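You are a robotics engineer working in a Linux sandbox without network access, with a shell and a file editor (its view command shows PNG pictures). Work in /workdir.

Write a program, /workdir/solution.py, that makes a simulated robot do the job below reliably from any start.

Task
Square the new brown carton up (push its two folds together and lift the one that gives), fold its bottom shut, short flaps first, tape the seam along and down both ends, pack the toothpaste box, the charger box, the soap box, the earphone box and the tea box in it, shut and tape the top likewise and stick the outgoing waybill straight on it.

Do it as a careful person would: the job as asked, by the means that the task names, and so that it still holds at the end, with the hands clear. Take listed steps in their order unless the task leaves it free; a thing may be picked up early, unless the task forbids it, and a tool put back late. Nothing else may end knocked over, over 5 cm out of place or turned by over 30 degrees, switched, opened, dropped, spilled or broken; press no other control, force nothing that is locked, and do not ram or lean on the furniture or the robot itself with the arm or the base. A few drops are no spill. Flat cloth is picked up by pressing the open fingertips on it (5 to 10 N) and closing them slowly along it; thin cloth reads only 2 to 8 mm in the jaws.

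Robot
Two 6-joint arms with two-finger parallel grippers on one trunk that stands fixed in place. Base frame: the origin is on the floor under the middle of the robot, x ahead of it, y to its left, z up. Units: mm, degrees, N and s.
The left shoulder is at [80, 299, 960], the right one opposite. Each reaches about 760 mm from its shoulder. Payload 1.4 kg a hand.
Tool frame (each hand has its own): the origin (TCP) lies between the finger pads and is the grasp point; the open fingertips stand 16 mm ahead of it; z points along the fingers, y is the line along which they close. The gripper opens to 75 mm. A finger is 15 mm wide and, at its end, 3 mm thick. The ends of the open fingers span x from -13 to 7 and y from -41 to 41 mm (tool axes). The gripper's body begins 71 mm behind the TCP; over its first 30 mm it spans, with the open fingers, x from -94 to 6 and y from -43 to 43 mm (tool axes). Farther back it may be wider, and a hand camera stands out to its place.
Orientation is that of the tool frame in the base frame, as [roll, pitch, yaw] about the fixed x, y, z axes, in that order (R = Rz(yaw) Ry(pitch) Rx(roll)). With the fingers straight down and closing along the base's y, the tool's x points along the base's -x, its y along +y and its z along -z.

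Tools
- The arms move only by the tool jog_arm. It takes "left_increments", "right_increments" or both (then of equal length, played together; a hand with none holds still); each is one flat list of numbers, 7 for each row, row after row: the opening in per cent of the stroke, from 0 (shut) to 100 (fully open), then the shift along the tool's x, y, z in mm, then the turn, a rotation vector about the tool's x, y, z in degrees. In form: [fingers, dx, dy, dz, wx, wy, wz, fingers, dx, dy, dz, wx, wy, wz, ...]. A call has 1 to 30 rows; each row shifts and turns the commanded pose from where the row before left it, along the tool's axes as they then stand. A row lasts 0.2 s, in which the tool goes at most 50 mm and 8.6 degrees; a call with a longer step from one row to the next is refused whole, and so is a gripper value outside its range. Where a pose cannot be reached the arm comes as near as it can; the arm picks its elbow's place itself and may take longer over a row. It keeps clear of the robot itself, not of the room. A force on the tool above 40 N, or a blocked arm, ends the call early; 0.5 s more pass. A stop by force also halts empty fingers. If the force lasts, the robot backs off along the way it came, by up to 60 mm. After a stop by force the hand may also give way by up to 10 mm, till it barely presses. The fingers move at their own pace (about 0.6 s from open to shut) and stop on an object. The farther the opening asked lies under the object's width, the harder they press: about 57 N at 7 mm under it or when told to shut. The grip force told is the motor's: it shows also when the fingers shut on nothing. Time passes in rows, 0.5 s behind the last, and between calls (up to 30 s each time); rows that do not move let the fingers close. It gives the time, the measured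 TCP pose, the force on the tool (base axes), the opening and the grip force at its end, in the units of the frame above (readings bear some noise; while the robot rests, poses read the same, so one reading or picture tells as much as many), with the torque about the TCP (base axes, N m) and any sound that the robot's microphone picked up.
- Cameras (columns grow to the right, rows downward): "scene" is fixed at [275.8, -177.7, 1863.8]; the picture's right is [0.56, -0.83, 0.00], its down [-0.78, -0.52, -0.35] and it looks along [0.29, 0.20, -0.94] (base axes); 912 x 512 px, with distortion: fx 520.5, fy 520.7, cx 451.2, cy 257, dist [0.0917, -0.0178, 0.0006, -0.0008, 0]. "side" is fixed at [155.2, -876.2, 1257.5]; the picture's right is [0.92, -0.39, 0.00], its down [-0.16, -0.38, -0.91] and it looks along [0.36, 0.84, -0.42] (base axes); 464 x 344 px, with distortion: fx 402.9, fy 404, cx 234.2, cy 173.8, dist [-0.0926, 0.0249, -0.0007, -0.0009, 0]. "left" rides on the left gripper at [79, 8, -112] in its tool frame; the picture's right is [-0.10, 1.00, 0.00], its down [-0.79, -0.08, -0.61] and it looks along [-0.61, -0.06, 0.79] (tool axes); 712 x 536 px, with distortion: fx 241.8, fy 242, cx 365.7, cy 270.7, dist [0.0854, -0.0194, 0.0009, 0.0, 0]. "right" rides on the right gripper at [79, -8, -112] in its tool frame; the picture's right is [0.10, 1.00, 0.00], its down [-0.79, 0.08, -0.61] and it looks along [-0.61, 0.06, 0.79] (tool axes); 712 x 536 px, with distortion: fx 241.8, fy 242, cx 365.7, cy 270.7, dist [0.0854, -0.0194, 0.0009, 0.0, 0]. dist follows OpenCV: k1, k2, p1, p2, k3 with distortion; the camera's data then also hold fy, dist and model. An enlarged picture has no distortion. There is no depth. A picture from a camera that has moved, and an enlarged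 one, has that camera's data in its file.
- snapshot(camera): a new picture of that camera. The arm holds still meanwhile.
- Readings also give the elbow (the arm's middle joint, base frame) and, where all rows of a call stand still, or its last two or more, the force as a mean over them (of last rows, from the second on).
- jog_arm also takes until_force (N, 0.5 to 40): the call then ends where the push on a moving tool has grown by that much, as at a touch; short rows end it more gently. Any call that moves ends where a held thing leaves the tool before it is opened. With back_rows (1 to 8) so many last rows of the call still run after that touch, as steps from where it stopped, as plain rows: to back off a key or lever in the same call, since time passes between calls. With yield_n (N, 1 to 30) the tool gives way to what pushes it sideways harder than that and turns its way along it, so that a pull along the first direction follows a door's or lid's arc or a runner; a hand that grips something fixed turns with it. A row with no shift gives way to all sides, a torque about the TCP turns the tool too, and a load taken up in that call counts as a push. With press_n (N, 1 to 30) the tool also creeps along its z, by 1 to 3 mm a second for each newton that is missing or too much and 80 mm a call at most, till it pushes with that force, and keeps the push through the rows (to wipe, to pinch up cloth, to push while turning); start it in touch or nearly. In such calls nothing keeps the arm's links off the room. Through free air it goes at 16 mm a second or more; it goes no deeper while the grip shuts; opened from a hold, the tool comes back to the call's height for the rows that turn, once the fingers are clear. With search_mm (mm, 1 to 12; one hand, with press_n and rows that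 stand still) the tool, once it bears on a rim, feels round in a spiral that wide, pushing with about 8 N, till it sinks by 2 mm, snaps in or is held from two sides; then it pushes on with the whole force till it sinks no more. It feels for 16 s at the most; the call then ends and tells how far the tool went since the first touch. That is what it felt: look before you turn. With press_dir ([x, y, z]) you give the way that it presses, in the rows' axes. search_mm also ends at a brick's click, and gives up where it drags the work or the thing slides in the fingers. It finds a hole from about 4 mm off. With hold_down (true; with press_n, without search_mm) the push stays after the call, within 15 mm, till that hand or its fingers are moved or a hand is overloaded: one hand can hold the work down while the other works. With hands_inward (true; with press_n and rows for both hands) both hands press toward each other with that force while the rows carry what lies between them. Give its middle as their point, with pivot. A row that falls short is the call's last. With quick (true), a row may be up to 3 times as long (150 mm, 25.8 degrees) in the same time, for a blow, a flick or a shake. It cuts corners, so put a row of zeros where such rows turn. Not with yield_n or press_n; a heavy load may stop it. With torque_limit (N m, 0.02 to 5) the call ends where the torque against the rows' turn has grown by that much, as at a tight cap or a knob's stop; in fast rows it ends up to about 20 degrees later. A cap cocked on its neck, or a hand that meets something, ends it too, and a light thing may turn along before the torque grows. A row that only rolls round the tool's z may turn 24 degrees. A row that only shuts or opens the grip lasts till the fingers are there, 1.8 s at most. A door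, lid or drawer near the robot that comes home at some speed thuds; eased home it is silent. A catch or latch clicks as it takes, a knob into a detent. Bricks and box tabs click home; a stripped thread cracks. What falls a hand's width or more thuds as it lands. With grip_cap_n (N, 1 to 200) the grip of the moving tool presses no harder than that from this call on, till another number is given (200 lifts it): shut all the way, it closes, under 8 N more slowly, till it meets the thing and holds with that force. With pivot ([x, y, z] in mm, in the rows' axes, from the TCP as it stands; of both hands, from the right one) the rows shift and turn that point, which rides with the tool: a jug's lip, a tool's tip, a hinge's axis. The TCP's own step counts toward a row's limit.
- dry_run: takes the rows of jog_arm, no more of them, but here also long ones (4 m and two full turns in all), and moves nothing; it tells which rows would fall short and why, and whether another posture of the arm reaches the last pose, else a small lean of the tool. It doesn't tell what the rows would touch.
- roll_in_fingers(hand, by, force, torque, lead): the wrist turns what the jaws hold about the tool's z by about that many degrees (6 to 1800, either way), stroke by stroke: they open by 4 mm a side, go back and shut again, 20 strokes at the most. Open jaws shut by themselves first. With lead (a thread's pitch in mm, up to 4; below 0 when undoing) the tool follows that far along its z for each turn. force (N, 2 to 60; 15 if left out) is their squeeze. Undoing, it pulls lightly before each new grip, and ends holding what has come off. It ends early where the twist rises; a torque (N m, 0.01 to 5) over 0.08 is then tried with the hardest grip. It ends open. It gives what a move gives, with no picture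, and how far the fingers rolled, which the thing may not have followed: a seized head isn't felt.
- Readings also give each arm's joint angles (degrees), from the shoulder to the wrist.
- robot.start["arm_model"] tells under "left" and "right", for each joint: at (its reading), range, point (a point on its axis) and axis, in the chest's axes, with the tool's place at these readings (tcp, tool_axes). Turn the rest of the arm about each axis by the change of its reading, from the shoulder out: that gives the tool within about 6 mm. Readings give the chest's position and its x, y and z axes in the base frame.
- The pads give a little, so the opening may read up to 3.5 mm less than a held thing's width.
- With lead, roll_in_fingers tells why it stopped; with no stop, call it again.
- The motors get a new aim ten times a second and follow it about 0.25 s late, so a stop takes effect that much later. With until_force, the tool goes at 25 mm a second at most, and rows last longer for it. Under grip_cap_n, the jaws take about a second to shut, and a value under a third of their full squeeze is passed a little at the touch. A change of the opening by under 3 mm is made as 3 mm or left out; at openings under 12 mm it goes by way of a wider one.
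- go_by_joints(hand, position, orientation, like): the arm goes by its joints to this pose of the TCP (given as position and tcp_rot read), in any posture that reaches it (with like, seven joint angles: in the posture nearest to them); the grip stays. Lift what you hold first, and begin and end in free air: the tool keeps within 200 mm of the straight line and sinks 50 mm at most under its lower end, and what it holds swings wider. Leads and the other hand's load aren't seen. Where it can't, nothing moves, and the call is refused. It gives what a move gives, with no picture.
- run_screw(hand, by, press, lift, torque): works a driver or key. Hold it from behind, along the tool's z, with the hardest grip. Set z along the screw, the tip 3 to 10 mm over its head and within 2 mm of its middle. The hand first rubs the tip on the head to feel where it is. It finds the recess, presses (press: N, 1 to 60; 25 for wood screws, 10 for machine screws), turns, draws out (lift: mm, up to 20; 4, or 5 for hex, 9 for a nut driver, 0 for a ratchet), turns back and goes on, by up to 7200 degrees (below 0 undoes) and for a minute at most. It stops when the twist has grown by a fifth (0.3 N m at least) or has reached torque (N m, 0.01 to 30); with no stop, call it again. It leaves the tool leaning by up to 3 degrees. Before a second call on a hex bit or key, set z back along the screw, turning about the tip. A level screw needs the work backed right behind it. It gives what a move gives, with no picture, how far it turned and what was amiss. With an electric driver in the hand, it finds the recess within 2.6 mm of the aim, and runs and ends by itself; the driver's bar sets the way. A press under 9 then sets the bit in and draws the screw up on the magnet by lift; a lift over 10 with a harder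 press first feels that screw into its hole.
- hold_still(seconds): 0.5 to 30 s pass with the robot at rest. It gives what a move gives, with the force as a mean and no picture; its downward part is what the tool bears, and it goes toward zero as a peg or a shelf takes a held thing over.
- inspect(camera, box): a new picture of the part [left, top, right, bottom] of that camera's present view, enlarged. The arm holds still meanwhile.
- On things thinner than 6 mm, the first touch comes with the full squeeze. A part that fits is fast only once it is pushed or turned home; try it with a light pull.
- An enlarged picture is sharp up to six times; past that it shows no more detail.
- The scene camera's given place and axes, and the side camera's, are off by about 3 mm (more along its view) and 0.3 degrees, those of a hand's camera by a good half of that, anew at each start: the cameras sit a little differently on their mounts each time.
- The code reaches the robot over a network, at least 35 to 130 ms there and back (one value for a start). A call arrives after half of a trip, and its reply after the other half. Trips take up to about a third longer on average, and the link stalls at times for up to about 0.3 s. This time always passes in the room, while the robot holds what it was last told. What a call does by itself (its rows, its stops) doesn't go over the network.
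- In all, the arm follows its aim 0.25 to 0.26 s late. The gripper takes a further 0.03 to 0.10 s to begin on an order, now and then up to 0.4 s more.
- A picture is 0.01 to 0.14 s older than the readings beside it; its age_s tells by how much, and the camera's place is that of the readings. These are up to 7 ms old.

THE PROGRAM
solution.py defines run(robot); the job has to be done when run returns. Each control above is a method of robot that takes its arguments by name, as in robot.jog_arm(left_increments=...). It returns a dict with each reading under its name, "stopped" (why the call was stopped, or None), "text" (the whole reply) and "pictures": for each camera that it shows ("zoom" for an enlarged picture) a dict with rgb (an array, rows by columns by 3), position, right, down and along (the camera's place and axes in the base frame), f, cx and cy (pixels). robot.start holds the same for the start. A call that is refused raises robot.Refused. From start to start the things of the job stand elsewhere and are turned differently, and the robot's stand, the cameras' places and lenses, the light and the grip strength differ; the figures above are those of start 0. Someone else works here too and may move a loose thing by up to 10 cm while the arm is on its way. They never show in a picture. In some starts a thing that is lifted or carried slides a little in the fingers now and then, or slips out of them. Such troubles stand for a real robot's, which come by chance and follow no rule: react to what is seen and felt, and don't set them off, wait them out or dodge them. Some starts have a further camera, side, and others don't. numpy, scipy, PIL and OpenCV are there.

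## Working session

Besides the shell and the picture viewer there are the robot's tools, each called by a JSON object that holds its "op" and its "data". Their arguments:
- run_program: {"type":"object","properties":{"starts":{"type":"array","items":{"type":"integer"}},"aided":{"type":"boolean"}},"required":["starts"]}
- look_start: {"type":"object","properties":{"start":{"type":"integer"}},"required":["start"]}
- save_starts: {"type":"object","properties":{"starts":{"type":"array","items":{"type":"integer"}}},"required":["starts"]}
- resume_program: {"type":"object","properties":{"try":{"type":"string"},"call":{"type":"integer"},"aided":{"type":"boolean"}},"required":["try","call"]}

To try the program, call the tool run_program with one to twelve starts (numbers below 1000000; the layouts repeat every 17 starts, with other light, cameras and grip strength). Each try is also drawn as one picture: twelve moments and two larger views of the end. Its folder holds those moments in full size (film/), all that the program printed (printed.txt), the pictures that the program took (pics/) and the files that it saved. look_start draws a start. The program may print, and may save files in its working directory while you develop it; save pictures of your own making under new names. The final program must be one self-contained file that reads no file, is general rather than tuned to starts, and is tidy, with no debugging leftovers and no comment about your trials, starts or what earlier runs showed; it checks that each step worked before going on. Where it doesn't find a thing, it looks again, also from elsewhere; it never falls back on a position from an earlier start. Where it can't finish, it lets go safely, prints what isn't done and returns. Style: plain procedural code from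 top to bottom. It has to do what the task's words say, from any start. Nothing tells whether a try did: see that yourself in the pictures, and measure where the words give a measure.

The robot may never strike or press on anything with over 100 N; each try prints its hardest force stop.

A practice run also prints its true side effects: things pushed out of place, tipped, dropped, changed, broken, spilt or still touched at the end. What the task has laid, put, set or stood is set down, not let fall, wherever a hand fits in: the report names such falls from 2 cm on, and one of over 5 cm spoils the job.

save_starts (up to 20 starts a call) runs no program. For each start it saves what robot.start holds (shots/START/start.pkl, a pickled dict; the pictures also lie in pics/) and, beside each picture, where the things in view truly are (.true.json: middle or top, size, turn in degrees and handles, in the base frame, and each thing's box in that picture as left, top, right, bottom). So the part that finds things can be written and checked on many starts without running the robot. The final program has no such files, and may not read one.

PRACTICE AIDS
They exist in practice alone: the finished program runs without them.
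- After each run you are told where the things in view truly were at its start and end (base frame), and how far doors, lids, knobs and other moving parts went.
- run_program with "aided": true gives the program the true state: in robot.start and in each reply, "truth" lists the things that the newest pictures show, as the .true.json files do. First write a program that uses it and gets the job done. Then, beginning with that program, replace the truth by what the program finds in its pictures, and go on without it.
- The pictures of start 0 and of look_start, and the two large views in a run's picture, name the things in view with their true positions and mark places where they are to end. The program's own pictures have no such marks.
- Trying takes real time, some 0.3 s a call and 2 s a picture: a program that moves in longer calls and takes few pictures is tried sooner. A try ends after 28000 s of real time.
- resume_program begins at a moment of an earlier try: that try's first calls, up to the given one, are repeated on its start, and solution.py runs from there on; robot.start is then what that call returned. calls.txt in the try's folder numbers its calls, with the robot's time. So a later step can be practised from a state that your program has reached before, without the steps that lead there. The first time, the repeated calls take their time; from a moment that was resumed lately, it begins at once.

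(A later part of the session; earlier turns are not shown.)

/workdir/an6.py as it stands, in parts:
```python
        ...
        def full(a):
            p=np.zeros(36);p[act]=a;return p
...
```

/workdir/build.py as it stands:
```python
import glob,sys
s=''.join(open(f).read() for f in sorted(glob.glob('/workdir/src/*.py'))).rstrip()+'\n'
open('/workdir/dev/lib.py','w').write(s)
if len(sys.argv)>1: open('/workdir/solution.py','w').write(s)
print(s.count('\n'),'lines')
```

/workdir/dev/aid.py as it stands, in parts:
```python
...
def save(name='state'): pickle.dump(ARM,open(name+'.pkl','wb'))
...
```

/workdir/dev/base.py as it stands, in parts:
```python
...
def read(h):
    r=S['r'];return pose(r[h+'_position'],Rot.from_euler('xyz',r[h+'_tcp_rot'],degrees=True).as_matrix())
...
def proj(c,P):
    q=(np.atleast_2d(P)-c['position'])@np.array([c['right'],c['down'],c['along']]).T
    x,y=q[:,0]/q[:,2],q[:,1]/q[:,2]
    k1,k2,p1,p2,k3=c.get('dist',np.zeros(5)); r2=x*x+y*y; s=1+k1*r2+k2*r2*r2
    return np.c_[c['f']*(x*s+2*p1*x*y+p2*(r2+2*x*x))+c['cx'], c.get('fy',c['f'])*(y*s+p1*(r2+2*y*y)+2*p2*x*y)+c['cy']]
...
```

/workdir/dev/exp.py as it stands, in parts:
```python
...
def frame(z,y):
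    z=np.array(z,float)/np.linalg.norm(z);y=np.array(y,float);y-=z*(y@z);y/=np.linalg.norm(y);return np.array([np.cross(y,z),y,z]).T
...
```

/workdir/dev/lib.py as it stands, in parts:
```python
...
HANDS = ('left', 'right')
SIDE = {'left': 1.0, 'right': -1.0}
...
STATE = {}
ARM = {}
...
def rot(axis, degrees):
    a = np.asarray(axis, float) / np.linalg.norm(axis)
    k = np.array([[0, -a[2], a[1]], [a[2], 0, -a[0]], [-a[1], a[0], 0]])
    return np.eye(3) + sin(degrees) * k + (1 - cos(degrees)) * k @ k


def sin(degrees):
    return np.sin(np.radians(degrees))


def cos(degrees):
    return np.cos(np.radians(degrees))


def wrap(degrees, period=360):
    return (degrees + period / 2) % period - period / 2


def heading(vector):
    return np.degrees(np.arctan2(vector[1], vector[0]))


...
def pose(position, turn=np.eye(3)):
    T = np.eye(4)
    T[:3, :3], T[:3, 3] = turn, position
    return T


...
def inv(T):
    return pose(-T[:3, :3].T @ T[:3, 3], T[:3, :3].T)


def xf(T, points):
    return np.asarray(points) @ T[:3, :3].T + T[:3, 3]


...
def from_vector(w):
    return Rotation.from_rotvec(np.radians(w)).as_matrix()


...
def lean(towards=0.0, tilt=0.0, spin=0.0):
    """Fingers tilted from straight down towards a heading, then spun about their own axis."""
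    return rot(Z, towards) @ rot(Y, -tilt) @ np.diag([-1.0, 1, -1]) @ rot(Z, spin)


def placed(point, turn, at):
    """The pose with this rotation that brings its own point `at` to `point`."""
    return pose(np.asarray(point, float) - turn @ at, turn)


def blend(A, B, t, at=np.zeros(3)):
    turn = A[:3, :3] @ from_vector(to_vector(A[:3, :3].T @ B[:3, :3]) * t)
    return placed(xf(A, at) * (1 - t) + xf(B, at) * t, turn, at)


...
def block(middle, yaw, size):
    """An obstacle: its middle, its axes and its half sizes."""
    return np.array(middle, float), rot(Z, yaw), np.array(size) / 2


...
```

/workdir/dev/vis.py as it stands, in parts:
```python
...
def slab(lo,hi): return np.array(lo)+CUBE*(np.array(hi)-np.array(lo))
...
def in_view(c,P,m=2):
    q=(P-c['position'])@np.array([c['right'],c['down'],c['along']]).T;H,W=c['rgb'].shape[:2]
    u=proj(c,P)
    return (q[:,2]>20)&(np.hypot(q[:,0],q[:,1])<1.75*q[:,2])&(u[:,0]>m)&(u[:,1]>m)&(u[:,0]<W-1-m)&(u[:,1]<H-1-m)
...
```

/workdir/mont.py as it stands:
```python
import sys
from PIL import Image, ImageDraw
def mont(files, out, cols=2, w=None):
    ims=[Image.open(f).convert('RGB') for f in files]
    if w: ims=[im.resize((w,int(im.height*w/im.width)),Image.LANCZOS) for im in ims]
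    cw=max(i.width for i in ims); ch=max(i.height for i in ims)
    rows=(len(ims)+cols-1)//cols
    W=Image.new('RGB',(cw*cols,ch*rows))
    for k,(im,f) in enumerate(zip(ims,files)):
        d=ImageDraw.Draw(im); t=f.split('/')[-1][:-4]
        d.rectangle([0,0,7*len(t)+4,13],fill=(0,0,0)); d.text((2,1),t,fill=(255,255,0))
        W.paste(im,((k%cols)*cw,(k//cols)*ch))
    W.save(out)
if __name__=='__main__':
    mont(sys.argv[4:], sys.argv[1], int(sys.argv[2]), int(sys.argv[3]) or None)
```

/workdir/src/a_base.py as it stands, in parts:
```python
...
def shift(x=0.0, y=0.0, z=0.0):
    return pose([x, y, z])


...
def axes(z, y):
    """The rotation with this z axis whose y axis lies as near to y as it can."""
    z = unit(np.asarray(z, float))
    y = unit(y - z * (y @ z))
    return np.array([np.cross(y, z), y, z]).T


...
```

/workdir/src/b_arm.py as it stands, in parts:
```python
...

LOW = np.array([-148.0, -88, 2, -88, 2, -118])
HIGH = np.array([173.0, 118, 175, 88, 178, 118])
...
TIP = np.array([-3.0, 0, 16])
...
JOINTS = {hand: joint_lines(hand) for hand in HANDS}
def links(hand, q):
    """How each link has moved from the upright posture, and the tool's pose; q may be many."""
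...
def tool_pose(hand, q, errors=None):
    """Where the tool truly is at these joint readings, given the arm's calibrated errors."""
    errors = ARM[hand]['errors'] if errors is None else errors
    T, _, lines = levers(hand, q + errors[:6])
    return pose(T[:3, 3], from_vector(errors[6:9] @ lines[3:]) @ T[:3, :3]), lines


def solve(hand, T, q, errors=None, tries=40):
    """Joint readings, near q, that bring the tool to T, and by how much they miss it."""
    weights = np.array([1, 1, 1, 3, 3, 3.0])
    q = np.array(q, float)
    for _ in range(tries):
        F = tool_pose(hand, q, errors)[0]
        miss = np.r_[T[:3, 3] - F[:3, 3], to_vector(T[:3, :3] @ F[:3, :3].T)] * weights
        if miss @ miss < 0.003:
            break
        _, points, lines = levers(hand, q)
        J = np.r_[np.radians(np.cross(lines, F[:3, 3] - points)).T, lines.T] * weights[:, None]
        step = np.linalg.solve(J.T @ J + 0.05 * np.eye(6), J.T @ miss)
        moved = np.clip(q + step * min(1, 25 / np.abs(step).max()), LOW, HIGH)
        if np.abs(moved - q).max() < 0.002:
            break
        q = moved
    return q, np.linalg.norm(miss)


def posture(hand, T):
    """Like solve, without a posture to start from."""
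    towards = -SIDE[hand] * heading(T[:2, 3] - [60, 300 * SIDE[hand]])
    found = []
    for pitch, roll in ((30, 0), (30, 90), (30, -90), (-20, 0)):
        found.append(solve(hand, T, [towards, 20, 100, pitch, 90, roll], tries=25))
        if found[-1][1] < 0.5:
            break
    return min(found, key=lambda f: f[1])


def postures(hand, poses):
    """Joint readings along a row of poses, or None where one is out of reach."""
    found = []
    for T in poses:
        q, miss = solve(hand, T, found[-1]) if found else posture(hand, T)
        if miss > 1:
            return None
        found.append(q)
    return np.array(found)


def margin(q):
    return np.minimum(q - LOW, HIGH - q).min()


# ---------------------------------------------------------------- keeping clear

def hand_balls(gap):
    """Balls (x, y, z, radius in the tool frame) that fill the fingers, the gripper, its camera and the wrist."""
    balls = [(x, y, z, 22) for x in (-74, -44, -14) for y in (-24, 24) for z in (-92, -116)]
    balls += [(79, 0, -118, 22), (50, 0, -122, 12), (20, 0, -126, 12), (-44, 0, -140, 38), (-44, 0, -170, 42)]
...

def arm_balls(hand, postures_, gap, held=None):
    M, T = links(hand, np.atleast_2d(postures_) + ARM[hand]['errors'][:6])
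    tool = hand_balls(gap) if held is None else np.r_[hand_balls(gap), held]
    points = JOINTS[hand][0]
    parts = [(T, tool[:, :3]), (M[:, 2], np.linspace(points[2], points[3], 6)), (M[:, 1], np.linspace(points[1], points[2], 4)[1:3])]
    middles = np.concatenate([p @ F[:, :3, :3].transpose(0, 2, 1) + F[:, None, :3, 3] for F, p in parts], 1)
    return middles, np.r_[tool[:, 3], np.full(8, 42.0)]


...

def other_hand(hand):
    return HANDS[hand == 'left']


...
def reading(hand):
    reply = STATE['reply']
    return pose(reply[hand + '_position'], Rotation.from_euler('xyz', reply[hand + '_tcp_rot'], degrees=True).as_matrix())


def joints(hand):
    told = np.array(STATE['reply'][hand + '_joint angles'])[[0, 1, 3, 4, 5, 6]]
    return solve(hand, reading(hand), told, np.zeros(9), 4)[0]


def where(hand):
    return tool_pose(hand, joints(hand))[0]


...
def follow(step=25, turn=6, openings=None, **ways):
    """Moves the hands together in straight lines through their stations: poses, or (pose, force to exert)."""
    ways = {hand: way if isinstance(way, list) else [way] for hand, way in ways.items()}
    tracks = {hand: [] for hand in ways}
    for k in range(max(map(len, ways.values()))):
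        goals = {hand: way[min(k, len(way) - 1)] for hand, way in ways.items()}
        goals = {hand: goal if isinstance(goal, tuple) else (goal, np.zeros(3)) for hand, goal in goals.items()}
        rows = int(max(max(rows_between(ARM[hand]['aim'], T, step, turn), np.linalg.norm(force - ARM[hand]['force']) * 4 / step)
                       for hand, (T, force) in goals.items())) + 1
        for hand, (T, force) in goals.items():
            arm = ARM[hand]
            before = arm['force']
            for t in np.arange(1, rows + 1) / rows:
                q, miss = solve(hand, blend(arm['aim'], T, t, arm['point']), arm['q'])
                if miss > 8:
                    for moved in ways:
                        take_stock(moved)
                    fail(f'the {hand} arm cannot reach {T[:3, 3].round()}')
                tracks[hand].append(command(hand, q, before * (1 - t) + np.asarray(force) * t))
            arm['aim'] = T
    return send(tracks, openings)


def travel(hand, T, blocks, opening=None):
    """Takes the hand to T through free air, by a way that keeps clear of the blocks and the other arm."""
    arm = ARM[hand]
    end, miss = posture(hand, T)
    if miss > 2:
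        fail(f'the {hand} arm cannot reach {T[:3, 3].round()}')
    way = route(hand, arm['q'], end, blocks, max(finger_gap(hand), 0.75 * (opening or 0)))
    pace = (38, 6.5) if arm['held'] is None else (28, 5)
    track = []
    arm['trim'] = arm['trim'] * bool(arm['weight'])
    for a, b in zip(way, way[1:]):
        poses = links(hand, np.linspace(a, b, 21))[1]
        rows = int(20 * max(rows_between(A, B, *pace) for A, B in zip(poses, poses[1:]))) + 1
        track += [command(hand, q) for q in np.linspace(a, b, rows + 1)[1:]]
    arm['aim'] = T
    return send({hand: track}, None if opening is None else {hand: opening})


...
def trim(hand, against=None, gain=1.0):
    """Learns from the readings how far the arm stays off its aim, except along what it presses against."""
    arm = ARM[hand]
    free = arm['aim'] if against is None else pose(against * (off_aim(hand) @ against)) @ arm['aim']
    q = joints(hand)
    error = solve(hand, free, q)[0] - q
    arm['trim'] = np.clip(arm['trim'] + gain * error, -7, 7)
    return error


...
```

```bash
cd /workdir; python3 - <<'E'
s=open('src/b_arm.py').read()
a=s.index('def solve(');b=s.index('# ---------------------------------------------------------------- keeping clear')
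new='''def posture(hand, T):
    """The joint angles at which an ideal arm has its tool at T; T may be many. Out of reach, the elbow is straight."""
    side, R = SIDE[hand], T[..., :3, :3]
    x, y, z = np.moveaxis(T[..., :3, 3] + R @ [-44, 0, -166.3] - [60, 300 * side, 960], -1, 0)
    swing = np.arctan2(y, x)[..., None]
    ahead = np.cos(swing) * R[..., 0, :] + np.sin(swing) * R[..., 1, :]
    across = np.cos(swing) * R[..., 1, :] - np.sin(swing) * R[..., 0, :]
    pitch = wrap(np.degrees(np.arctan2(-R[..., 2, 2], ahead[..., 2])) - 45) + 45
    out, up = np.hypot(x, y) - 20 - 74 * cos(pitch), z + 74 * sin(pitch)
    bend = np.degrees(np.arccos(np.clip((out ** 2 + up ** 2 - 264 ** 2 - 252.24 ** 2) / (2 * 264 * 252.24), -1, 1)))
    shoulder = np.degrees(np.arctan2(out, up) - np.arctan2(252.24 * sin(bend), 264 + 252.24 * cos(bend)))
    return np.stack([-side * np.degrees(swing[..., 0]), shoulder, bend + 13.76, pitch - shoulder - bend + 76.24,
                     90 + side * np.degrees(np.arcsin(np.clip(across[..., 2], -1, 1))),
                     -side * np.degrees(np.arctan2(across[..., 0], across[..., 1]))], -1)


def solve(hand, T):
    """The joint readings that truly bring the tool to T."""
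    ideal = T
    for _ in range(3):
        q = posture(hand, ideal) - ARM[hand]['errors'][:6]
        ideal = pose(T[:3, 3], links(hand, q + ARM[hand]['errors'][:6])[1][:3, :3] @ tool_pose(hand, q)[:3, :3].T @ T[:3, :3])
    return q


def margin(q):
    """How far the joints stay from their limits; q may be many."""
    return np.minimum(q - LOW, HIGH - q).min(-1)


'''
s=s[:a]+new+s[b:]
s=s.replace("return pose(T[:3, 3], from_vector(errors[6:9] @ lines[3:]) @ T[:3, :3]), lines","return pose(T[:3, 3], from_vector(errors[6:9] @ lines[3:]) @ T[:3, :3])")
s=s.replace("LOW = np.array([-148.0, -88, 2, -88, 2, -118])","LOW = np.array([-148.0, -88, 18, -88, 2, -118])")
s=s.replace('''    told = np.array(STATE['reply'][hand + '_joint angles'])[[0, 1, 3, 4, 5, 6]]
    return solve(hand, reading(hand), told, np.zeros(9), 4)[0]''','''    return posture(hand, reading(hand))''')
s=s.replace("return tool_pose(hand, joints(hand))[0]","return tool_pose(hand, joints(hand))")
s=s.replace('''q, miss = solve(hand, blend(arm['aim'], T, t, arm['point']), arm['q'])
                if miss > 8:''','''q = solve(hand, blend(arm['aim'], T, t, arm['point']))
                if margin(q) < -4:''')
s=s.replace('''    end, miss = posture(hand, T)
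    if miss > 2:''','''    end = solve(hand, T)
    if margin(end) < -1:''')
s=s.replace("error = solve(hand, free, q)[0] - q","error = solve(hand, free) - q").replace("    q = joints(hand)\n    error = solve(hand, free) - q","    error = solve(hand, free) - joints(hand)")
open('src/b_arm.py','w').write(s)
E
cat > src/c_carton.py <<'E'


# ---------------------------------------------------------------- the carton's model
# Its frame lies in its middle: x along the long walls, z towards the end that is being worked on.
# Walls and flaps are numbered short +x, short -x, long +y, long -y; flaps 4 to 7 are at the other end.

TABLE = 750.0
LENGTH, WIDTH, BOARD, FLAP = 220.0, 150.0, 3.5, 75.5
HALF_HEIGHT = (47.0, 47.0, 50.5, 50.5)
HALF_SPAN = (WIDTH / 2, WIDTH / 2, LENGTH / 2, LENGTH / 2)
LID = 54.0


def carton(T, corner=90.0, flaps=np.zeros(8)):
    return dict(pose=T, corner=corner, flaps=np.array(flaps, float))


def wall_frame(k, corner=90.0):
    """In the middle of a wall's inner face: x along the wall, y outward."""
    half_turn = pose(np.zeros(3), rot(Z, 180 * (k % 2)))
    if k < 2:
        return half_turn @ pose(LENGTH / 2 * X, rot(Z, corner - 180))
    return half_turn @ pose(rot(Z, corner) @ X * WIDTH / 2)


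def flap_frame(k, fold, corner=90.0):
    """In the middle of a flap's crease, on its inner face: x along the crease, y outward, z to its edge."""
    end = pose(np.zeros(3), rot(Y, 180 * (k // 4)))
    return wall_frame(k % 4, corner) @ end @ pose(HALF_HEIGHT[k % 4] * Z, rot(X, fold))


def panels(box):
    """The four walls and eight flaps, as blocks."""
    found = []
    for k in range(4):
        T = box['pose'] @ wall_frame(k, box['corner'])
        found.append((xf(T, Y * BOARD / 2), T[:3, :3], np.array([HALF_SPAN[k], BOARD / 2, HALF_HEIGHT[k]])))
    for k in range(8):
        T = box['pose'] @ flap_frame(k, box['flaps'][k], box['corner'])
        found.append((xf(T, [0, BOARD / 2, FLAP / 2]), T[:3, :3], np.array([HALF_SPAN[k % 4] - 2.5, BOARD / 2, FLAP / 2])))
    return found


CUBE = np.array([[i, j, k] for i in (-1, 1) for j in (-1, 1) for k in (-1, 1)], float)


def corners(blocks):
    return np.array([middle + (CUBE * half) @ turn.T for middle, turn, half in blocks])


def set_down(box, spot, turn, lift=0.0):
    """The carton turned thus, with its middle over the spot and its lowest point `lift` over the table."""
    lowest = corners(panels({**box, 'pose': pose(np.zeros(3), turn)}))[..., 2].min()
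    return {**box, 'pose': pose([spot[0], spot[1], TABLE + lift - lowest], turn)}


def on_face(frame, turn, at, fingers_apart=0.0):
    """The tool pose with this rotation whose fingertips rest on a panel's outer face, at its point (x, z)."""
    tips = np.array([[x, y * (fingers_apart / 2 + 3), 0] for x in (-7.5, 7.5) for y in (-1, 1)]) @ turn.T
    return placed(xf(frame, [at[0], BOARD - (tips @ frame[:3, 1]).min(), at[1]]), turn, TIP)
E
python3 build.py; python3 - <<'E'
import sys; sys.path.insert(0,'dev')
from lib import *
import time
np.set_printoptions(precision=2,suppress=True)
r=np.random.default_rng(0)
for h in HANDS:
    ARM[h]=dict(errors=r.normal(size=9))
    q=np.array([0,20,90,20,90,0])+r.uniform(-1,1,(2000,6))*[60,40,60,60,80,110]
    T=links(h,q)[1];t=time.time();p=posture(h,T);e=np.abs(p-q).max(1);print(time.time()-t,np.percentile(e,[50,90,95,99]))
    t=time.time();print(solve(h,tool_pose(h,q[0]))-q[0],time.time()-t)
E
```

```text
488 lines
0.0011065006256103516 [0. 0. 0. 0.]
[ 0.    0.01 -0.02  0.02 -0.   -0.01] 0.0007314682006835938
0.0007812976837158203 [0. 0. 0. 0.]
[ 0.   -0.    0.   -0.01 -0.   -0.01] 0.0005319118499755859
```

```bash
cd /workdir; python3 - <<'E'
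import sys; sys.path.insert(0,'dev')
from exp import *
ims=[]
for s in (0,3,9,16):
    P=pickle.load(open(f'shots/{s}/start.pkl','rb'))['pictures']
    for n in ('scene','side'):
        if n not in P: continue
        c=P[n];im=c['rgb'].copy()
        for B in [slab([-110,-400,850],[110,400,890]),slab([10,250,890],[110,350,1000]),slab([10,-350,890],[110,-250,1000]),slab([-30,-30,890],[30,30,1400])]:
            for a,b in CUBE_EDGES:
                Q=np.linspace(B[a],B[b],12);Q=Q[in_view(c,Q,-60)]
                if len(Q)>1:cv2.polylines(im,[proj(c,Q).astype('i4')],False,(0,255,255),1)
        Image.fromarray(im).save(f'view/t{s}{n}.png');ims.append(f'view/t{s}{n}.png')
print(ims)
from mont import mont
mont(ims,'view/m.png',3,500)
E
```

```text
['view/t0scene.png', 'view/t0side.png', 'view/t3scene.png', 'view/t3side.png', 'view/t9scene.png', 'view/t9side.png', 'view/t16scene.png', 'view/t16side.png']
```

View /workdir/view/m.png

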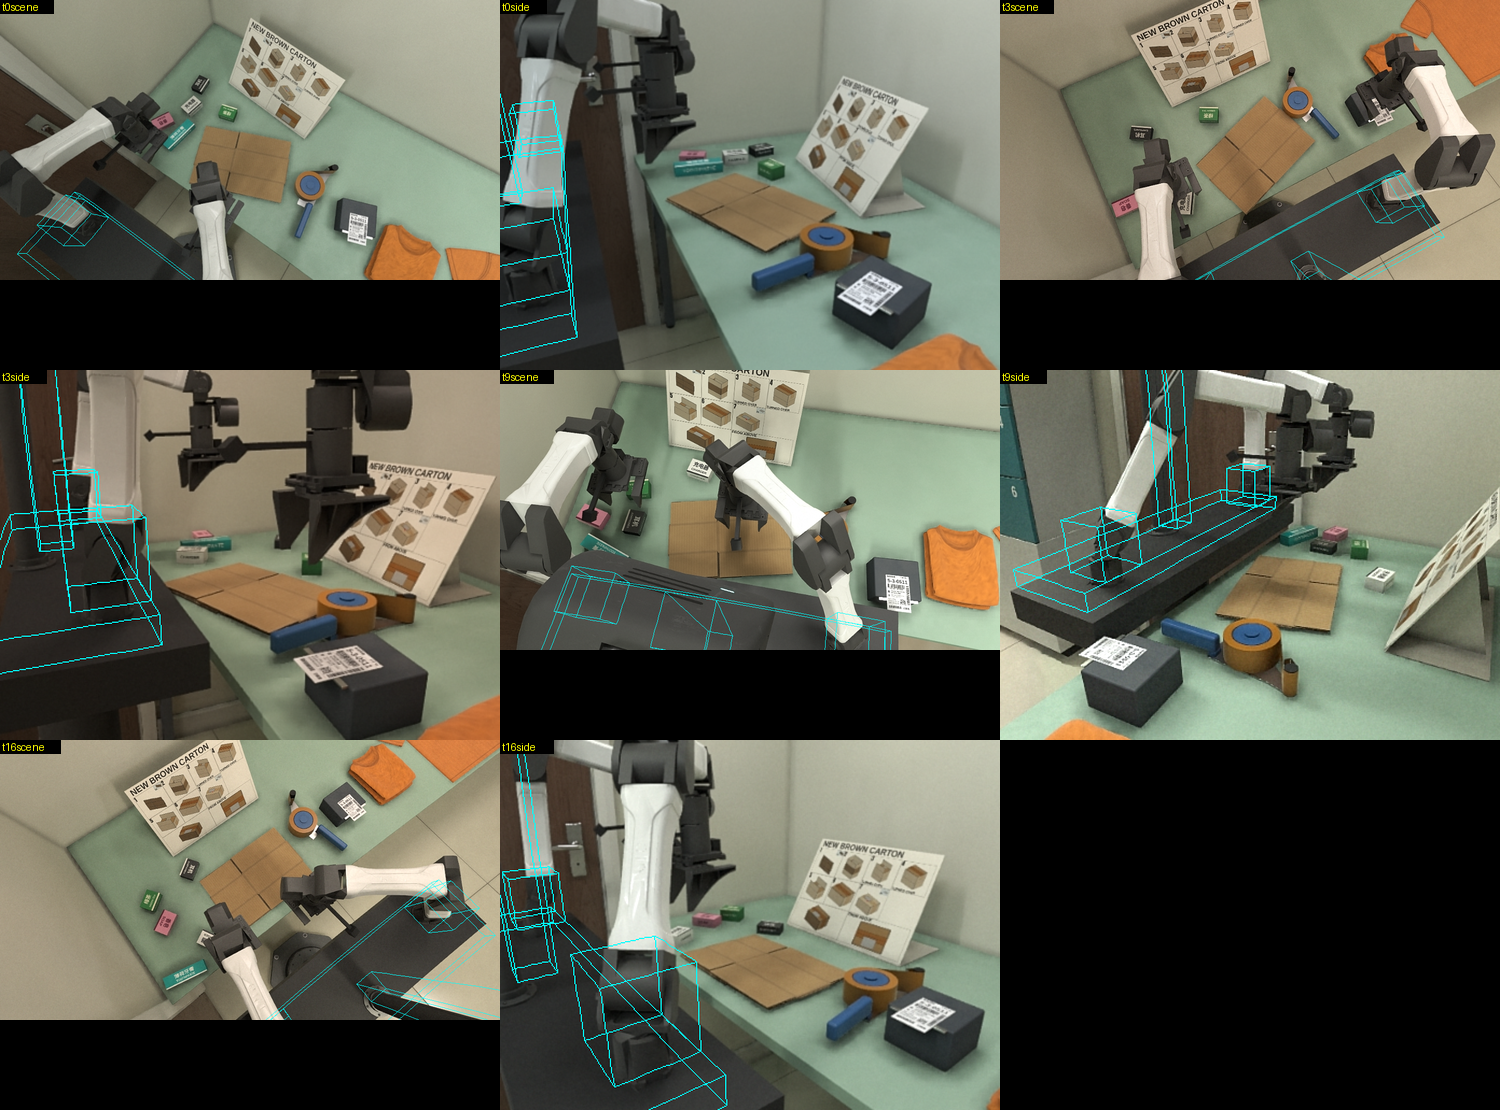

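```bash
cd /workdir; python3 - <<'E'
s=open('src/b_arm.py').read()
a=s.index('def arm_balls(');b=s.index('def other_hand(')
new='''def arm_balls(hand, q, gap, held=None):
    """For each posture the balls' middles, then their radii, and the leeway that the fingertips get."""
    M, T = links(hand, np.atleast_2d(q))
    tool = hand_balls(gap) if held is None else np.r_[hand_balls(gap), held]
    points = JOINTS[hand][0]
    parts = [(T, tool[:, :3]), (M[:, 2], np.linspace(points[2], points[3], 6)), (M[:, 1], np.linspace(points[1], points[2], 5)[2:4])]
    middles = np.concatenate([p @ F[:, :3, :3].transpose(0, 2, 1) + F[:, None, :3, 3] for F, p in parts], 1)
    leeway = np.zeros(middles.shape[1])
    leeway[:len(hand_balls(gap))] = np.clip(34 - 0.45 * (16 - hand_balls(gap)[:, 2]), 0, None)
    return middles.astype('f4'), np.r_[tool[:, 3], np.full(8, 42.0)], leeway


def as_obstacle(hand, q, gap, held=None):
    middles, radii, _ = arm_balls(hand, q, gap, held)
    keep = (radii > 11) | (np.arange(len(radii)) % 5 == 0)
    return middles[:, keep].reshape(-1, 3), np.tile(np.maximum(radii[keep], 10), len(middles))


def clearance(hand, q, blocks, gap, held=None, other=None, working=False):
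    """For each posture, how far the arm and what it holds stay from the blocks and the other arm."""
    middles, radii, leeway = arm_balls(hand, q, gap, held)
    far = np.full(middles.shape[:2], 1e3, 'f4')
    for middle, turn, half in blocks:
        x, y, z = np.abs((middles - np.float32(middle)) @ np.float32(turn)).transpose(2, 0, 1) - np.float32(half)[:, None, None]
        outside = np.sqrt(np.maximum(x, 0) ** 2 + np.maximum(y, 0) ** 2 + np.maximum(z, 0) ** 2)
        far = np.minimum(far, outside + np.minimum(np.maximum(np.maximum(x, y), z), 0))
    if other is not None:
        squares = (middles ** 2).sum(2)[..., None] - 2 * middles @ other[0].T + (other[0] ** 2).sum(1)
        far = np.minimum(far, (np.sqrt(np.maximum(squares, 0)) - other[1]).min(2) - 15)
    return (far - radii + leeway * working).min(1)


def rate(hand, ways, blocks, gap, held=None, other=None):
    """For each way, a row of tool poses, the least of its joints' margin and its clearance."""
    q = posture(hand, np.array(ways))
    score = margin(q).min(1)
    for k in range(q.shape[1]):
        good = score > 0
        if good.any():
            score[good] = np.minimum(score[good], clearance(hand, q[good, k], blocks, gap, held, other, True))
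    return score


'''
s=s[:a]+new+s[b:]
open('src/b_arm.py','w').write(s)
E
python3 build.py; cat > t5.py <<'E'
import sys; sys.path.insert(0,'/workdir/dev')
from lib import *
import itertools,time
np.set_printoptions(precision=0,suppress=True,linewidth=170)
ROBOT=[block([0,0,860],0,[256,880,64]),block([-50,0,1300],0,[70,70,900])]+[block([60,y,940],0,[100,100,120]) for y in(300,-300)]
ROOM=ROBOT+[block([700,0,700],0,[1100,3000,100]),block([500,730,1000],0,[1500,300,1000]),block([170,530,1021],0,[130,90,40])]
ROLLER=np.array([230.,-34,0])
GUN_BALLS=np.array([(x,0,0,18) for x in(-50,-20,10,50)]+[(124.5+30*np.cos(a),27.4+30*np.sin(a),0,32) for a in np.arange(6)*1.047]+[(x,-25,z,16) for x in(170,200,228) for z in(-14,14)])
def grasp(beta,flip,x=42,z=-3): return pose([x,0,z],rot(Y,-beta)@np.diag([-1.,1,-1])@rot(Z,180*flip))
def gun_at(s,z,a,side=0): return placed([s,side,z+LID],rot(Y,a)@np.array([-Z,-X,Y]).T,ROLLER)
def gballs(H): return np.c_[xf(inv(H),GUN_BALLS[:,:3]),GUN_BALLS[:,3]]
def site(x,y,az,up,fl=(0,0,0,0)): return carton(pose([x,y,804 if up else 876],rot(Z,az)),90,list(fl)+[90*up]*4)
def pick(hand,opts,f,*a,**k):
    sc=rate(hand,[f(*o) for o in opts],*a,**k);i=sc.argmax();return sc[i],opts[i]
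P=lambda *a:list(itertools.product(*a))
ST=[(-150,-50,0),(-125,0,0),(-100,12,3),(0,12,25),(60,12,38),(110,12,48),(126,-10,50),(126,-55,50),(126,-55,36)]
def tape(C):
    r=[]
    for b in(0,10,20,30,40):
        H=grasp(b,1);r.append((rate('right',[[C['pose']@gun_at(*s)@H for s in ST]],ROOM,22,gballs(H))[0],b))
    return max(r)
def short(C,h):
    k=int(h=='right');az=heading(C['pose'][:3,0])+180*(1-k);B=panels(C);B=[b for i,b in enumerate(B) if i!=4+k and i!=5-k]
    def f(d,t,s): return [on_face(C['pose']@flap_frame(k,p),lean(az+d,t,s),(0,58)) for p in(-15,60,100,135)]
    return pick(h,P(range(-60,61,15),(15,25,35,45),range(-45,46,15)),f,ROOM+B,0)
def long_(C,h):
    k=3 if h=='left' else 2;az=heading(C['pose'][:3,0])
    def f(d,t,s): return [on_face(C['pose']@flap_frame(k,p),lean(d,t,s),(0,55)) for p in(-20,40,90)]
    opts=P(np.arange(-75,76,15)+az+(90 if k==3 else -90),(30,40,50,60),range(-60,61,30))
    sc=rate(h,[f(*o) for o in opts],ROOM,0)
    for j,p in enumerate((-20,40,90)):
        B=panels({**C,'flaps':np.r_[90,90,p,p,C['flaps'][4:]]});sc=np.minimum(sc,rate(h,[[f(*o)[j]] for o in opts],B,0))
    i=sc.argmax();return sc[i],opts[i]
if __name__=='__main__':
  for az in(110,120,130,140):
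    print('az',az)
    for x in(360,410,460):
      for y in(-40,10):
        o=[]
        for up in(0,1):
            C=site(x,y,az,up);o+=['T%d/%d'%tape(C)]+['%s%d%s'%(n,r[0],np.array(r[1])) for n,r in(('sl',short(C,'left')),('sr',short(C,'right')),('Ll',long_(C,'left')))]+['|']
        print(x,y,*o)
E
time python3 t5.py
```

```text
503 lines
az 110
360 -40 T24/0 sl28[ 0 25  0] sr16[-45  15 -15] Ll20[260.  50.   0.] | T15/10 sl28[ 0 15  0] sr21[-15  15 -15] Ll21[260.  30.   0.] |
360 10 T17/0 sl28[ 0 25  0] sr16[-45  15 -15] Ll19[275.  30.  30.] | T-2/0 sl28[ 0 15  0] sr21[-15  15 -15] Ll21[260.  30.   0.] |
410 -40 T30/0 sl28[ 0 25  0] sr12[-30  25  15] Ll17[275.  40.  30.] | T23/0 sl28[ 0 15  0] sr20[-15  15 -15] Ll20[260.  50.   0.] |
410 10 T28/0 sl28[ 0 25  0] sr13[-30  25  15] Ll17[275.  40.  30.] | T14/0 sl28[ 0 15  0] sr20[-15  15 -15] Ll20[260.  50.   0.] |
460 -40 T35/0 sl26[ 0 25  0] sr9[-60  15 -30] Ll12[275.  50.  30.] | T28/0 sl28[ 0 25  0] sr17[-30  15 -15] Ll17[275.  40.  30.] |
460 10 T34/0 sl25[ 0 25  0] sr11[-30  35  30] Ll12[275.  50.  30.] | T28/0 sl28[ 0 15  0] sr16[-45  15 -15] Ll17[275.  40.  30.] |
az 120
360 -40 T30/0 sl28[ 0 25  0] sr13[-45  15 -15] Ll21[270.  40.   0.] | T17/0 sl28[ 0 15  0] sr19[-15  15   0] Ll25[255.  60. -60.] |
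360 10 T26/0 sl28[ 0 25  0] sr13[-45  15 -15] Ll21[270.  40.   0.] | T-4/30 sl28[ 0 15  0] sr20[-15  15 -15] Ll23[255.  50.   0.] |
410 -40 T37/0 sl28[ 0 25  0] sr11[-60  15 -30] Ll20[270.  40.  30.] | T29/10 sl28[ 0 15  0] sr18[-30  15 -15] Ll21[270.  40.   0.] |
410 10 T36/0 sl28[ 0 25  0] sr10[-60  15 -30] Ll20[270.  50.   0.] | T24/0 sl28[ 0 15  0] sr18[-30  15 -15] Ll21[270.  30.   0.] |
460 -40 T39/0 sl28[ 0 25  0] sr4[-60  15 -45] Ll18[270.  50.  30.] | T35/10 sl28[ 0 25  0] sr14[-45  15 -15] Ll20[270.  40.  30.] |
460 10 T38/0 sl28[ 0 25  0] sr2[-45  35  30] Ll17[285.  40.  30.] | T33/10 sl28[ 0 15  0] sr11[-45  15 -30] Ll20[270.  40.  30.] |
az 130
360 -40 T27/0 sl28[ 0 25  0] sr11[-60  15 -30] Ll25[265.  60. -60.] | T21/30 sl28[ 0 15  0] sr18[-30  15 -15] Ll25[265.  60. -60.] |
360 10 T28/0 sl28[ 0 25  0] sr11[-60  15 -30] Ll25[265.  60. -60.] | T2/0 sl28[ 0 15  0] sr18[-30  15 -15] Ll25[265.  60. -60.] |
410 -40 T36/10 sl28[ 0 25  0] sr6[-60  15 -45] Ll25[265.  60.   0.] | T35/10 sl28[ 0 15  0] sr16[-45  15 -15] Ll25[265.  60. -60.] |
410 10 T39/0 sl28[ 0 25  0] sr5[-60  15 -45] Ll21[280.  40.   0.] | T25/0 sl28[ 0 15  0] sr15[-45  15 -15] Ll25[265.  60. -60.] |
460 -40 T42/10 sl28[ 0 25  0] sr0[-60  35  45] Ll20[280.  40.  30.] | T37/10 sl28[ 0 25  0] sr11[-60  15 -30] Ll25[265.  60.   0.] |
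460 10 T39/0 sl28[ 0 25  0] sr-1[-60  25 -45] Ll20[280.  40.  30.] | T38/10 sl28[ 0 15  0] sr6[-45  15 -45] Ll22[265.  60.   0.] |
az 140
360 -40 T9/0 sl28[ 0 25  0] sr8[-60  15 -30] Ll27[260.  60. -30.] | T5/40 sl28[ 0 15  0] sr16[-45  15 -15] Ll28[260.  60. -30.] |
360 10 T16/0 sl28[ 0 25  0] sr6[-60  15 -30] Ll25[275.  60. -60.] | T7/40 sl28[ 0 15  0] sr16[-45  15 -15] Ll28[260.  60. -30.] |
410 -40 T42/10 sl28[ 0 25  0] sr0[-60  15 -45] Ll25[275.  60. -60.] | T30/30 sl28[ 0 15  0] sr11[-45  15 -30] Ll28[260.  60. -30.] |
410 10 T43/10 sl28[ 0 25  0] sr0[-60  35  45] Ll25[275.  60. -60.] | T26/10 sl28[ 0 15  0] sr11[-60  15 -30] Ll25[275.  60. -60.] |
460 -40 T42/10 sl28[ 0 25  0] sr-4[-60  35 -15] Ll25[275.  60. -60.] | T40/20 sl28[ 0 25  0] sr4[-60  15 -45] Ll25[275.  60. -60.] |
460 10 T41/10 sl28[ 0 25  0] sr-4[-60  25 -15] Ll25[275.  60. -60.] | T40/20 sl28[ 0 15  0] sr-1[-45  45 -15] Ll25[275.  60. -60.] |
real	0m32.480s
user	0m31.679s
sys	0m0.182s
```

```bash
cd /workdir; cat > t6.py <<'E'
from t5 import *
for flip in(0,1):
  for az in range(-180,180,10):
    o=[]
    for x,y in((370,-30),(420,-10),(465,0)):
        r=[]
        for b in range(-20,71,10):
            H=grasp(b,flip);W=[[site(x,y,az,up)['pose']@gun_at(*s)@H for s in ST] for up in(0,1)]
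            if margin(posture('right',np.array(W))).min()>0:r.append((int(rate('right',W,ROOM,22,gballs(H)).min()),b))
        o.append(max(r) if r else None)
    if any(o):print(flip,az,o)
for az in(90,100):
    print('az',az)
    for x in(360,410,460):
      for y in(-40,10):
        o=[]
        for up in(0,1):
            C=site(x,y,az,up);o+=['T%d/%d'%tape(C)]+['%s%d%s'%(n,r[0],np.array(r[1])) for n,r in(('sr',short(C,'right')),('Ll',long_(C,'left')),('Lr',long_(C,'right')))]+['|']
        print(x,y,*o)
E
time python3 t6.py
```

```text
1 90 [(5, 0), None, None]
1 100 [(11, 10), (19, 0), (17, 0)]
1 110 [(15, 0), (26, 0), (29, 0)]
1 120 [(23, 0), (29, 10), (34, 10)]
1 130 [(17, 30), (37, 10), (38, 10)]
1 140 [(13, 40), (33, 10), (40, 20)]
1 150 [(1, 0), (27, 30), (29, 20)]
1 160 [(0, 10), (25, 20), (22, 10)]
1 170 [(9, 20), (5, 10), (0, 0)]
az 90
360 -40 T12/0 sr19[-15  25   0] Ll12[255.  50.  30.] Lr29[ 15.  50. -60.] | T3/0 sr28[ 0 15  0] Ll18[255.  30.  30.] Lr29[ 15.  50. -60.] |
360 10 T-4/10 sr20[ 0 25  0] Ll9[255.  50.  30.] Lr29[ 15.  50. -60.] | T-4/10 sr28[ 0 15  0] Ll16[255.  40.   0.] Lr29[ 15.  50. -60.] |
410 -40 T17/0 sr19[-15  25   0] Ll-4[255.  40. -60.] Lr29[ 15.  50. -60.] | T11/0 sr28[ 0 25  0] Ll12[255.  50.  30.] Lr29[ 15.  50. -60.] |
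410 10 T-4/20 sr19[-15  25   0] Ll-1[255.  60.  30.] Lr29[ 15.  50. -60.] | T-4/20 sr28[ 0 25  0] Ll8[255.  40.  30.] Lr29[ 15.  50. -60.] |
460 -40 T2/0 sr16[-15  35  15] Ll-4[255.  40. -60.] Lr29[ 15.  50. -60.] | T20/0 sr23[ 0 25  0] Ll-4[255.  30. -60.] Lr29[ 15.  50. -60.] |
460 10 T-4/20 sr17[-15  25   0] Ll-6[255.  50. -60.] Lr29[ 15.  50. -60.] | T-4/20 sr25[ 0 25  0] Ll-4[255.  30. -60.] Lr29[ 15.  50. -60.] |
az 100
360 -40 T18/0 sr18[-30  15 -15] Ll17[265.  40.  30.] Lr29[ 25.  50. -60.] | T7/0 sr26[ 0 25  0] Ll19[265.  30.  30.] Lr29[ 25.  50. -60.] |
360 10 T17/0 sr19[-15  25   0] Ll17[265.  40.  30.] Lr29[ 25.  50. -60.] | T-4/20 sr28[ 0 25  0] Ll19[265.  30.  30.] Lr29[ 25.  50. -60.] |
410 -40 T23/0 sr16[-45  15 -15] Ll12[265.  50.  30.] Lr29[ 25.  50. -60.] | T16/10 sr21[-15  15 -15] Ll17[265.  40.  30.] Lr29[ 25.  50. -60.] |
410 10 T22/0 sr16[-15  35  15] Ll12[265.  50.  30.] Lr29[ 25.  50. -60.] | T19/0 sr23[ 0 25  0] Ll19[265.  30.  30.] Lr29[ 25.  50. -60.] |
460 -40 T28/0 sr13[-30  25  15] Ll-4[265.  30. -60.] Lr29[ 25.  50. -60.] | T26/0 sr20[-15  15 -15] Ll9[265.  50.  30.] Lr29[ 25.  50. -60.] |
460 10 T4/0 sr14[-15  35   0] Ll4[265.  60.  30.] Lr29[ 25.  50. -60.] | T23/0 sr19[-15  25   0] Ll12[265.  50.  30.] Lr29[ 25.  50. -60.] |
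real	0m23.812s
user	0m23.307s
sys	0m0.143s
```

```bash
cd /workdir; cat > t7.py <<'E'
from t5 import *
def roll_way(box,spot,az1,by,lift=20,n=5):
    T=box['pose'];az0=heading(T[:3,0]);R0=rot(Z,-az0)@T[:3,:3]
    at=lambda t,l:set_down(box,T[:2,3]*(1-t)+np.array(spot)*t,rot(Z,az0+(az1-az0)*t)@rot(X,by*t)@R0,l)
    return [box]+[at(t,lift) for t in np.linspace(0,1,n)]+[at(1,0)]
def squeeze(h,way,show=False):
    k=int(h=='right');box=way[0];W=wall_frame(k,box['corner'])
    opts=P((20,30,40,50),range(0,360,15),(1,-1))
    def rel(g,psi,f):
        d=rot(Y,psi)@X;return on_face(W,W[:3,:3]@axes(-Y*cos(g)+d*sin(g),f*np.cross(Y,d)),(0,0),55)
    G=np.array([rel(*o) for o in opts]);C=np.array([b['pose'] for b in way])
    ways=C[None]@G[:,None]
    sc=np.minimum(rate(h,ways,ROOM,55),rate(h,ways[:,:1],panels(box),55));i=sc.argmax()
    return int(sc[i]),opts[i]
def pinch_at(k,fold,corner,alpha,flip,along=0,reach=55): return flap_frame(k,fold,corner)@pose([along,BOARD/2,reach],rot(Y,alpha)@axes(-Z,flip*Y))
def pinch(h,way,k):
    opts=P(range(-60,61,15),(1,-1),(-40,0,40));box=way[0]
    G=np.array([pinch_at(k,-5,box['corner'],*o) for o in opts]);C=np.array([b['pose'] for b in way]);ways=C[None]@G[:,None]
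    ways=np.concatenate([ways[:,:1]@shift(0,0,-50),ways,ways[:,-1:]@shift(0,0,-45)],1)
    sc=rate(h,ways,ROOM,40);i=sc.argmax();return int(sc[i]),opts[i]
def lying(x,y,az,fl): return set_down(carton(np.eye(4),90,fl),(x,y),rot(Z,az)@rot(X,-90))
if __name__=='__main__':
  print('mouth',lying(0,0,90,np.zeros(8))['pose'][:3,2])
  for x,y,az,wx in((302,40,103,380),(340,30,90,390),(350,40,82,390),(364,-20,109,400),(408,0,75,420),(505,30,112,465),(500,30,90,465)):
    way=roll_way(lying(x,y,az,np.zeros(8)),(wx,-25),112,90)
    print(x,y,az,'sq',[squeeze(h,way) for h in HANDS],'pinch',[pinch(h,way,3) for h in HANDS])
  fl=[90]*4+[0]*4
  for wx in(380,420,465):
    b=set_down(carton(np.eye(4),90,fl),(wx,-25),rot(Z,112))
    for az in(90,100,112):
      for by in(90,-90):
        way=roll_way(b,(wx,0),az,by);w2=roll_way(way[-1],(wx,-25),112,by)
        print(wx,az,by,[squeeze(h,way) for h in HANDS],[squeeze(h,w2) for h in HANDS])
    way=roll_way(b,(wx,-25),112,180,n=9);print('180',[squeeze(h,way) for h in HANDS])
E
time python3 t7.py
```

```text
mouth [-1.  0.  0.]
302 40 103 sq [(6, (40, 165, -1)), (-12, (30, 75, 1))] pinch [(0, (-45, 1, 40)), (-17, (30, -1, -40))]
340 30 90 sq [(13, (40, 150, -1)), (-22, (20, 75, 1))] pinch [(-4, (-30, 1, 40)), (-16, (45, -1, -40))]
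350 40 82 sq [(13, (40, 135, -1)), (-30, (30, 60, 1))] pinch [(-9, (-15, 1, 40)), (-16, (45, -1, -40))]
364 -20 109 sq [(9, (40, 150, -1)), (-11, (30, 90, 1))] pinch [(-3, (-60, 1, 40)), (-19, (15, -1, -40))]
408 0 75 sq [(14, (30, 120, -1)), (-29, (50, 75, -1))] pinch [(-8, (-15, 1, 40)), (-16, (45, -1, -40))]
505 30 112 sq [(20, (30, 135, -1)), (-10, (40, 105, 1))] pinch [(1, (-45, 1, 0)), (-16, (30, -1, -40))]
500 30 90 sq [(27, (30, 120, -1)), (-16, (50, 90, 1))] pinch [(-4, (-30, 1, 40)), (-16, (30, -1, -40))]
380 90 90 [(9, (50, 30, -1)), (21, (50, 165, 1))] [(15, (30, 315, -1)), (-10, (30, 255, 1))]
380 90 -90 [(19, (20, 135, -1)), (-12, (30, 75, 1))] [(-2, (40, 225, -1)), (19, (50, 330, 1))]
380 100 90 [(10, (40, 45, -1)), (23, (50, 165, 1))] [(13, (40, 330, -1)), (1, (40, 255, 1))]
380 100 -90 [(15, (40, 150, -1)), (-7, (50, 75, 1))] [(7, (40, 225, -1)), (12, (50, 345, 1))]
380 112 90 [(16, (40, 60, -1)), (4, (50, 165, 1))] [(10, (40, 345, -1)), (6, (50, 255, 1))]
380 112 -90 [(9, (50, 150, -1)), (-4, (30, 90, 1))] [(11, (40, 240, -1)), (4, (50, 345, 1))]
180 [(-38, (50, 0, -1)), (-56, (50, 195, 1))]
420 90 90 [(10, (40, 30, -1)), (21, (50, 165, 1))] [(20, (30, 315, -1)), (-12, (50, 255, 1))]
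420 90 -90 [(20, (30, 135, -1)), (-21, (30, 90, 1))] [(-2, (50, 210, -1)), (12, (40, 345, -1))]
420 100 90 [(11, (40, 45, -1)), (15, (50, 165, 1))] [(15, (30, 315, -1)), (-7, (50, 255, 1))]
420 100 -90 [(17, (40, 150, -1)), (-10, (30, 90, 1))] [(11, (40, 225, -1)), (12, (50, 345, 1))]
420 112 90 [(18, (40, 60, -1)), (2, (40, 180, 1))] [(13, (40, 330, -1)), (0, (30, 270, 1))]
420 112 -90 [(16, (40, 150, -1)), (-3, (40, 90, 1))] [(13, (40, 240, -1)), (1, (30, 0, 1))]
180 [(-42, (30, 0, 1)), (-53, (50, 210, 1))]
465 90 90 [(5, (50, 15, -1)), (22, (50, 165, 1))] [(20, (30, 315, -1)), (-17, (40, 270, 1))]
465 90 -90 [(21, (20, 120, -1)), (-20, (40, 90, 1))] [(-2, (50, 210, 1)), (12, (40, 345, -1))]
465 100 90 [(18, (40, 30, -1)), (11, (40, 180, 1))] [(20, (30, 315, -1)), (-13, (40, 270, 1))]
465 100 -90 [(20, (30, 135, -1)), (-16, (50, 90, 1))] [(8, (30, 225, -1)), (4, (40, 0, 1))]
465 112 90 [(19, (30, 45, -1)), (0, (50, 180, 1))] [(15, (30, 315, -1)), (0, (50, 270, 1))]
465 112 -90 [(18, (40, 135, -1)), (-15, (50, 90, -1))] [(13, (40, 225, -1)), (-2, (50, 0, 1))]
180 [(-31, (20, 0, -1)), (-48, (50, 210, 1))]
real	0m3.012s
user	0m2.951s
sys	0m0.108s
```

```bash
cd /workdir; cat > t8.py <<'E'
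from t7 import *
for x,y,az in((302,40,103),(330,30,95),(350,-10,90),(350,40,82),(364,-40,109),(408,0,75),(505,30,112),(500,30,90)):
    print(x,y,az,end=': ')
    for ex,eaz in((max(x-40,360),80),(max(x-40,360),90),(max(x-70,330),90),(max(x-40,360),100)):
        way=roll_way(lying(x,y,az,np.zeros(8)),(ex,0),eaz,90)
        print(ex,eaz,[squeeze(h,way)[0] for h in HANDS],end='  ')
    print()
fl=[90]*4+[0]*4
for wx in(380,420,465):
    b=set_down(carton(np.eye(4),90,fl),(wx,-25),rot(Z,112))
    for az in(90,100):
      for by in(90,-90):
        way=roll_way(b,(wx,0),az,by);w2=roll_way(way[-1],(wx,0),90,by)
        print(wx,az,by,[squeeze(h,way) for h in HANDS],[squeeze(h,w2) for h in HANDS])
E
time python3 t8.py
```

```text
302 40 103: 360 80 [-7, 14]  360 90 [0, 18]  330 90 [5, 18]  360 100 [6, 4]  
330 30 95: 360 80 [3, 12]  360 90 [14, 14]  330 90 [16, 17]  360 100 [13, 4]  
350 -10 90: 360 80 [4, 13]  360 90 [14, 15]  330 90 [17, 16]  360 100 [12, 4]  
350 40 82: 360 80 [12, 8]  360 90 [18, 2]  330 90 [22, 5]  360 100 [13, -6]  
364 -40 109: 360 80 [-6, 13]  360 90 [0, 18]  330 90 [0, 19]  360 100 [7, 14]  
408 0 75: 368 80 [17, 9]  368 90 [17, 5]  338 90 [21, 6]  368 100 [14, -7]  
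505 30 112: 465 80 [-9, 13]  465 90 [2, 20]  435 90 [4, 21]  465 100 [11, 15]  
500 30 90: 460 80 [3, 23]  460 90 [18, 18]  430 90 [18, 18]  460 100 [23, 3]  
380 90 90 [(9, (50, 30, -1)), (21, (50, 165, 1))] [(12, (30, 300, 1)), (12, (30, 240, 1))]
380 90 -90 [(19, (20, 135, -1)), (-12, (30, 75, 1))] [(9, (20, 225, -1)), (9, (20, 315, -1))]
380 100 90 [(10, (40, 45, -1)), (23, (50, 165, 1))] [(9, (40, 315, 1)), (24, (40, 240, 1))]
380 100 -90 [(15, (40, 150, -1)), (-7, (50, 75, 1))] [(15, (30, 225, -1)), (3, (30, 330, 1))]
420 90 90 [(10, (40, 30, -1)), (21, (50, 165, 1))] [(18, (40, 300, 1)), (18, (40, 240, 1))]
420 90 -90 [(20, (30, 135, -1)), (-21, (30, 90, 1))] [(12, (40, 210, 1)), (12, (40, 330, 1))]
420 100 90 [(11, (40, 45, -1)), (15, (50, 165, 1))] [(7, (30, 315, 1)), (20, (40, 240, 1))]
420 100 -90 [(17, (40, 150, -1)), (-10, (30, 90, 1))] [(19, (30, 225, -1)), (0, (20, 345, 1))]
465 90 90 [(5, (50, 15, -1)), (22, (50, 165, 1))] [(12, (30, 300, 1)), (12, (30, 240, 1))]
465 90 -90 [(21, (20, 120, -1)), (-20, (40, 90, 1))] [(11, (20, 210, -1)), (11, (20, 330, -1))]
465 100 90 [(18, (40, 30, -1)), (11, (40, 180, 1))] [(10, (30, 300, 1)), (19, (40, 255, 1))]
465 100 -90 [(20, (30, 135, -1)), (-16, (50, 90, 1))] [(15, (20, 210, -1)), (3, (30, 345, 1))]
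real	0m3.471s
user	0m3.518s
sys	0m0.071s
```

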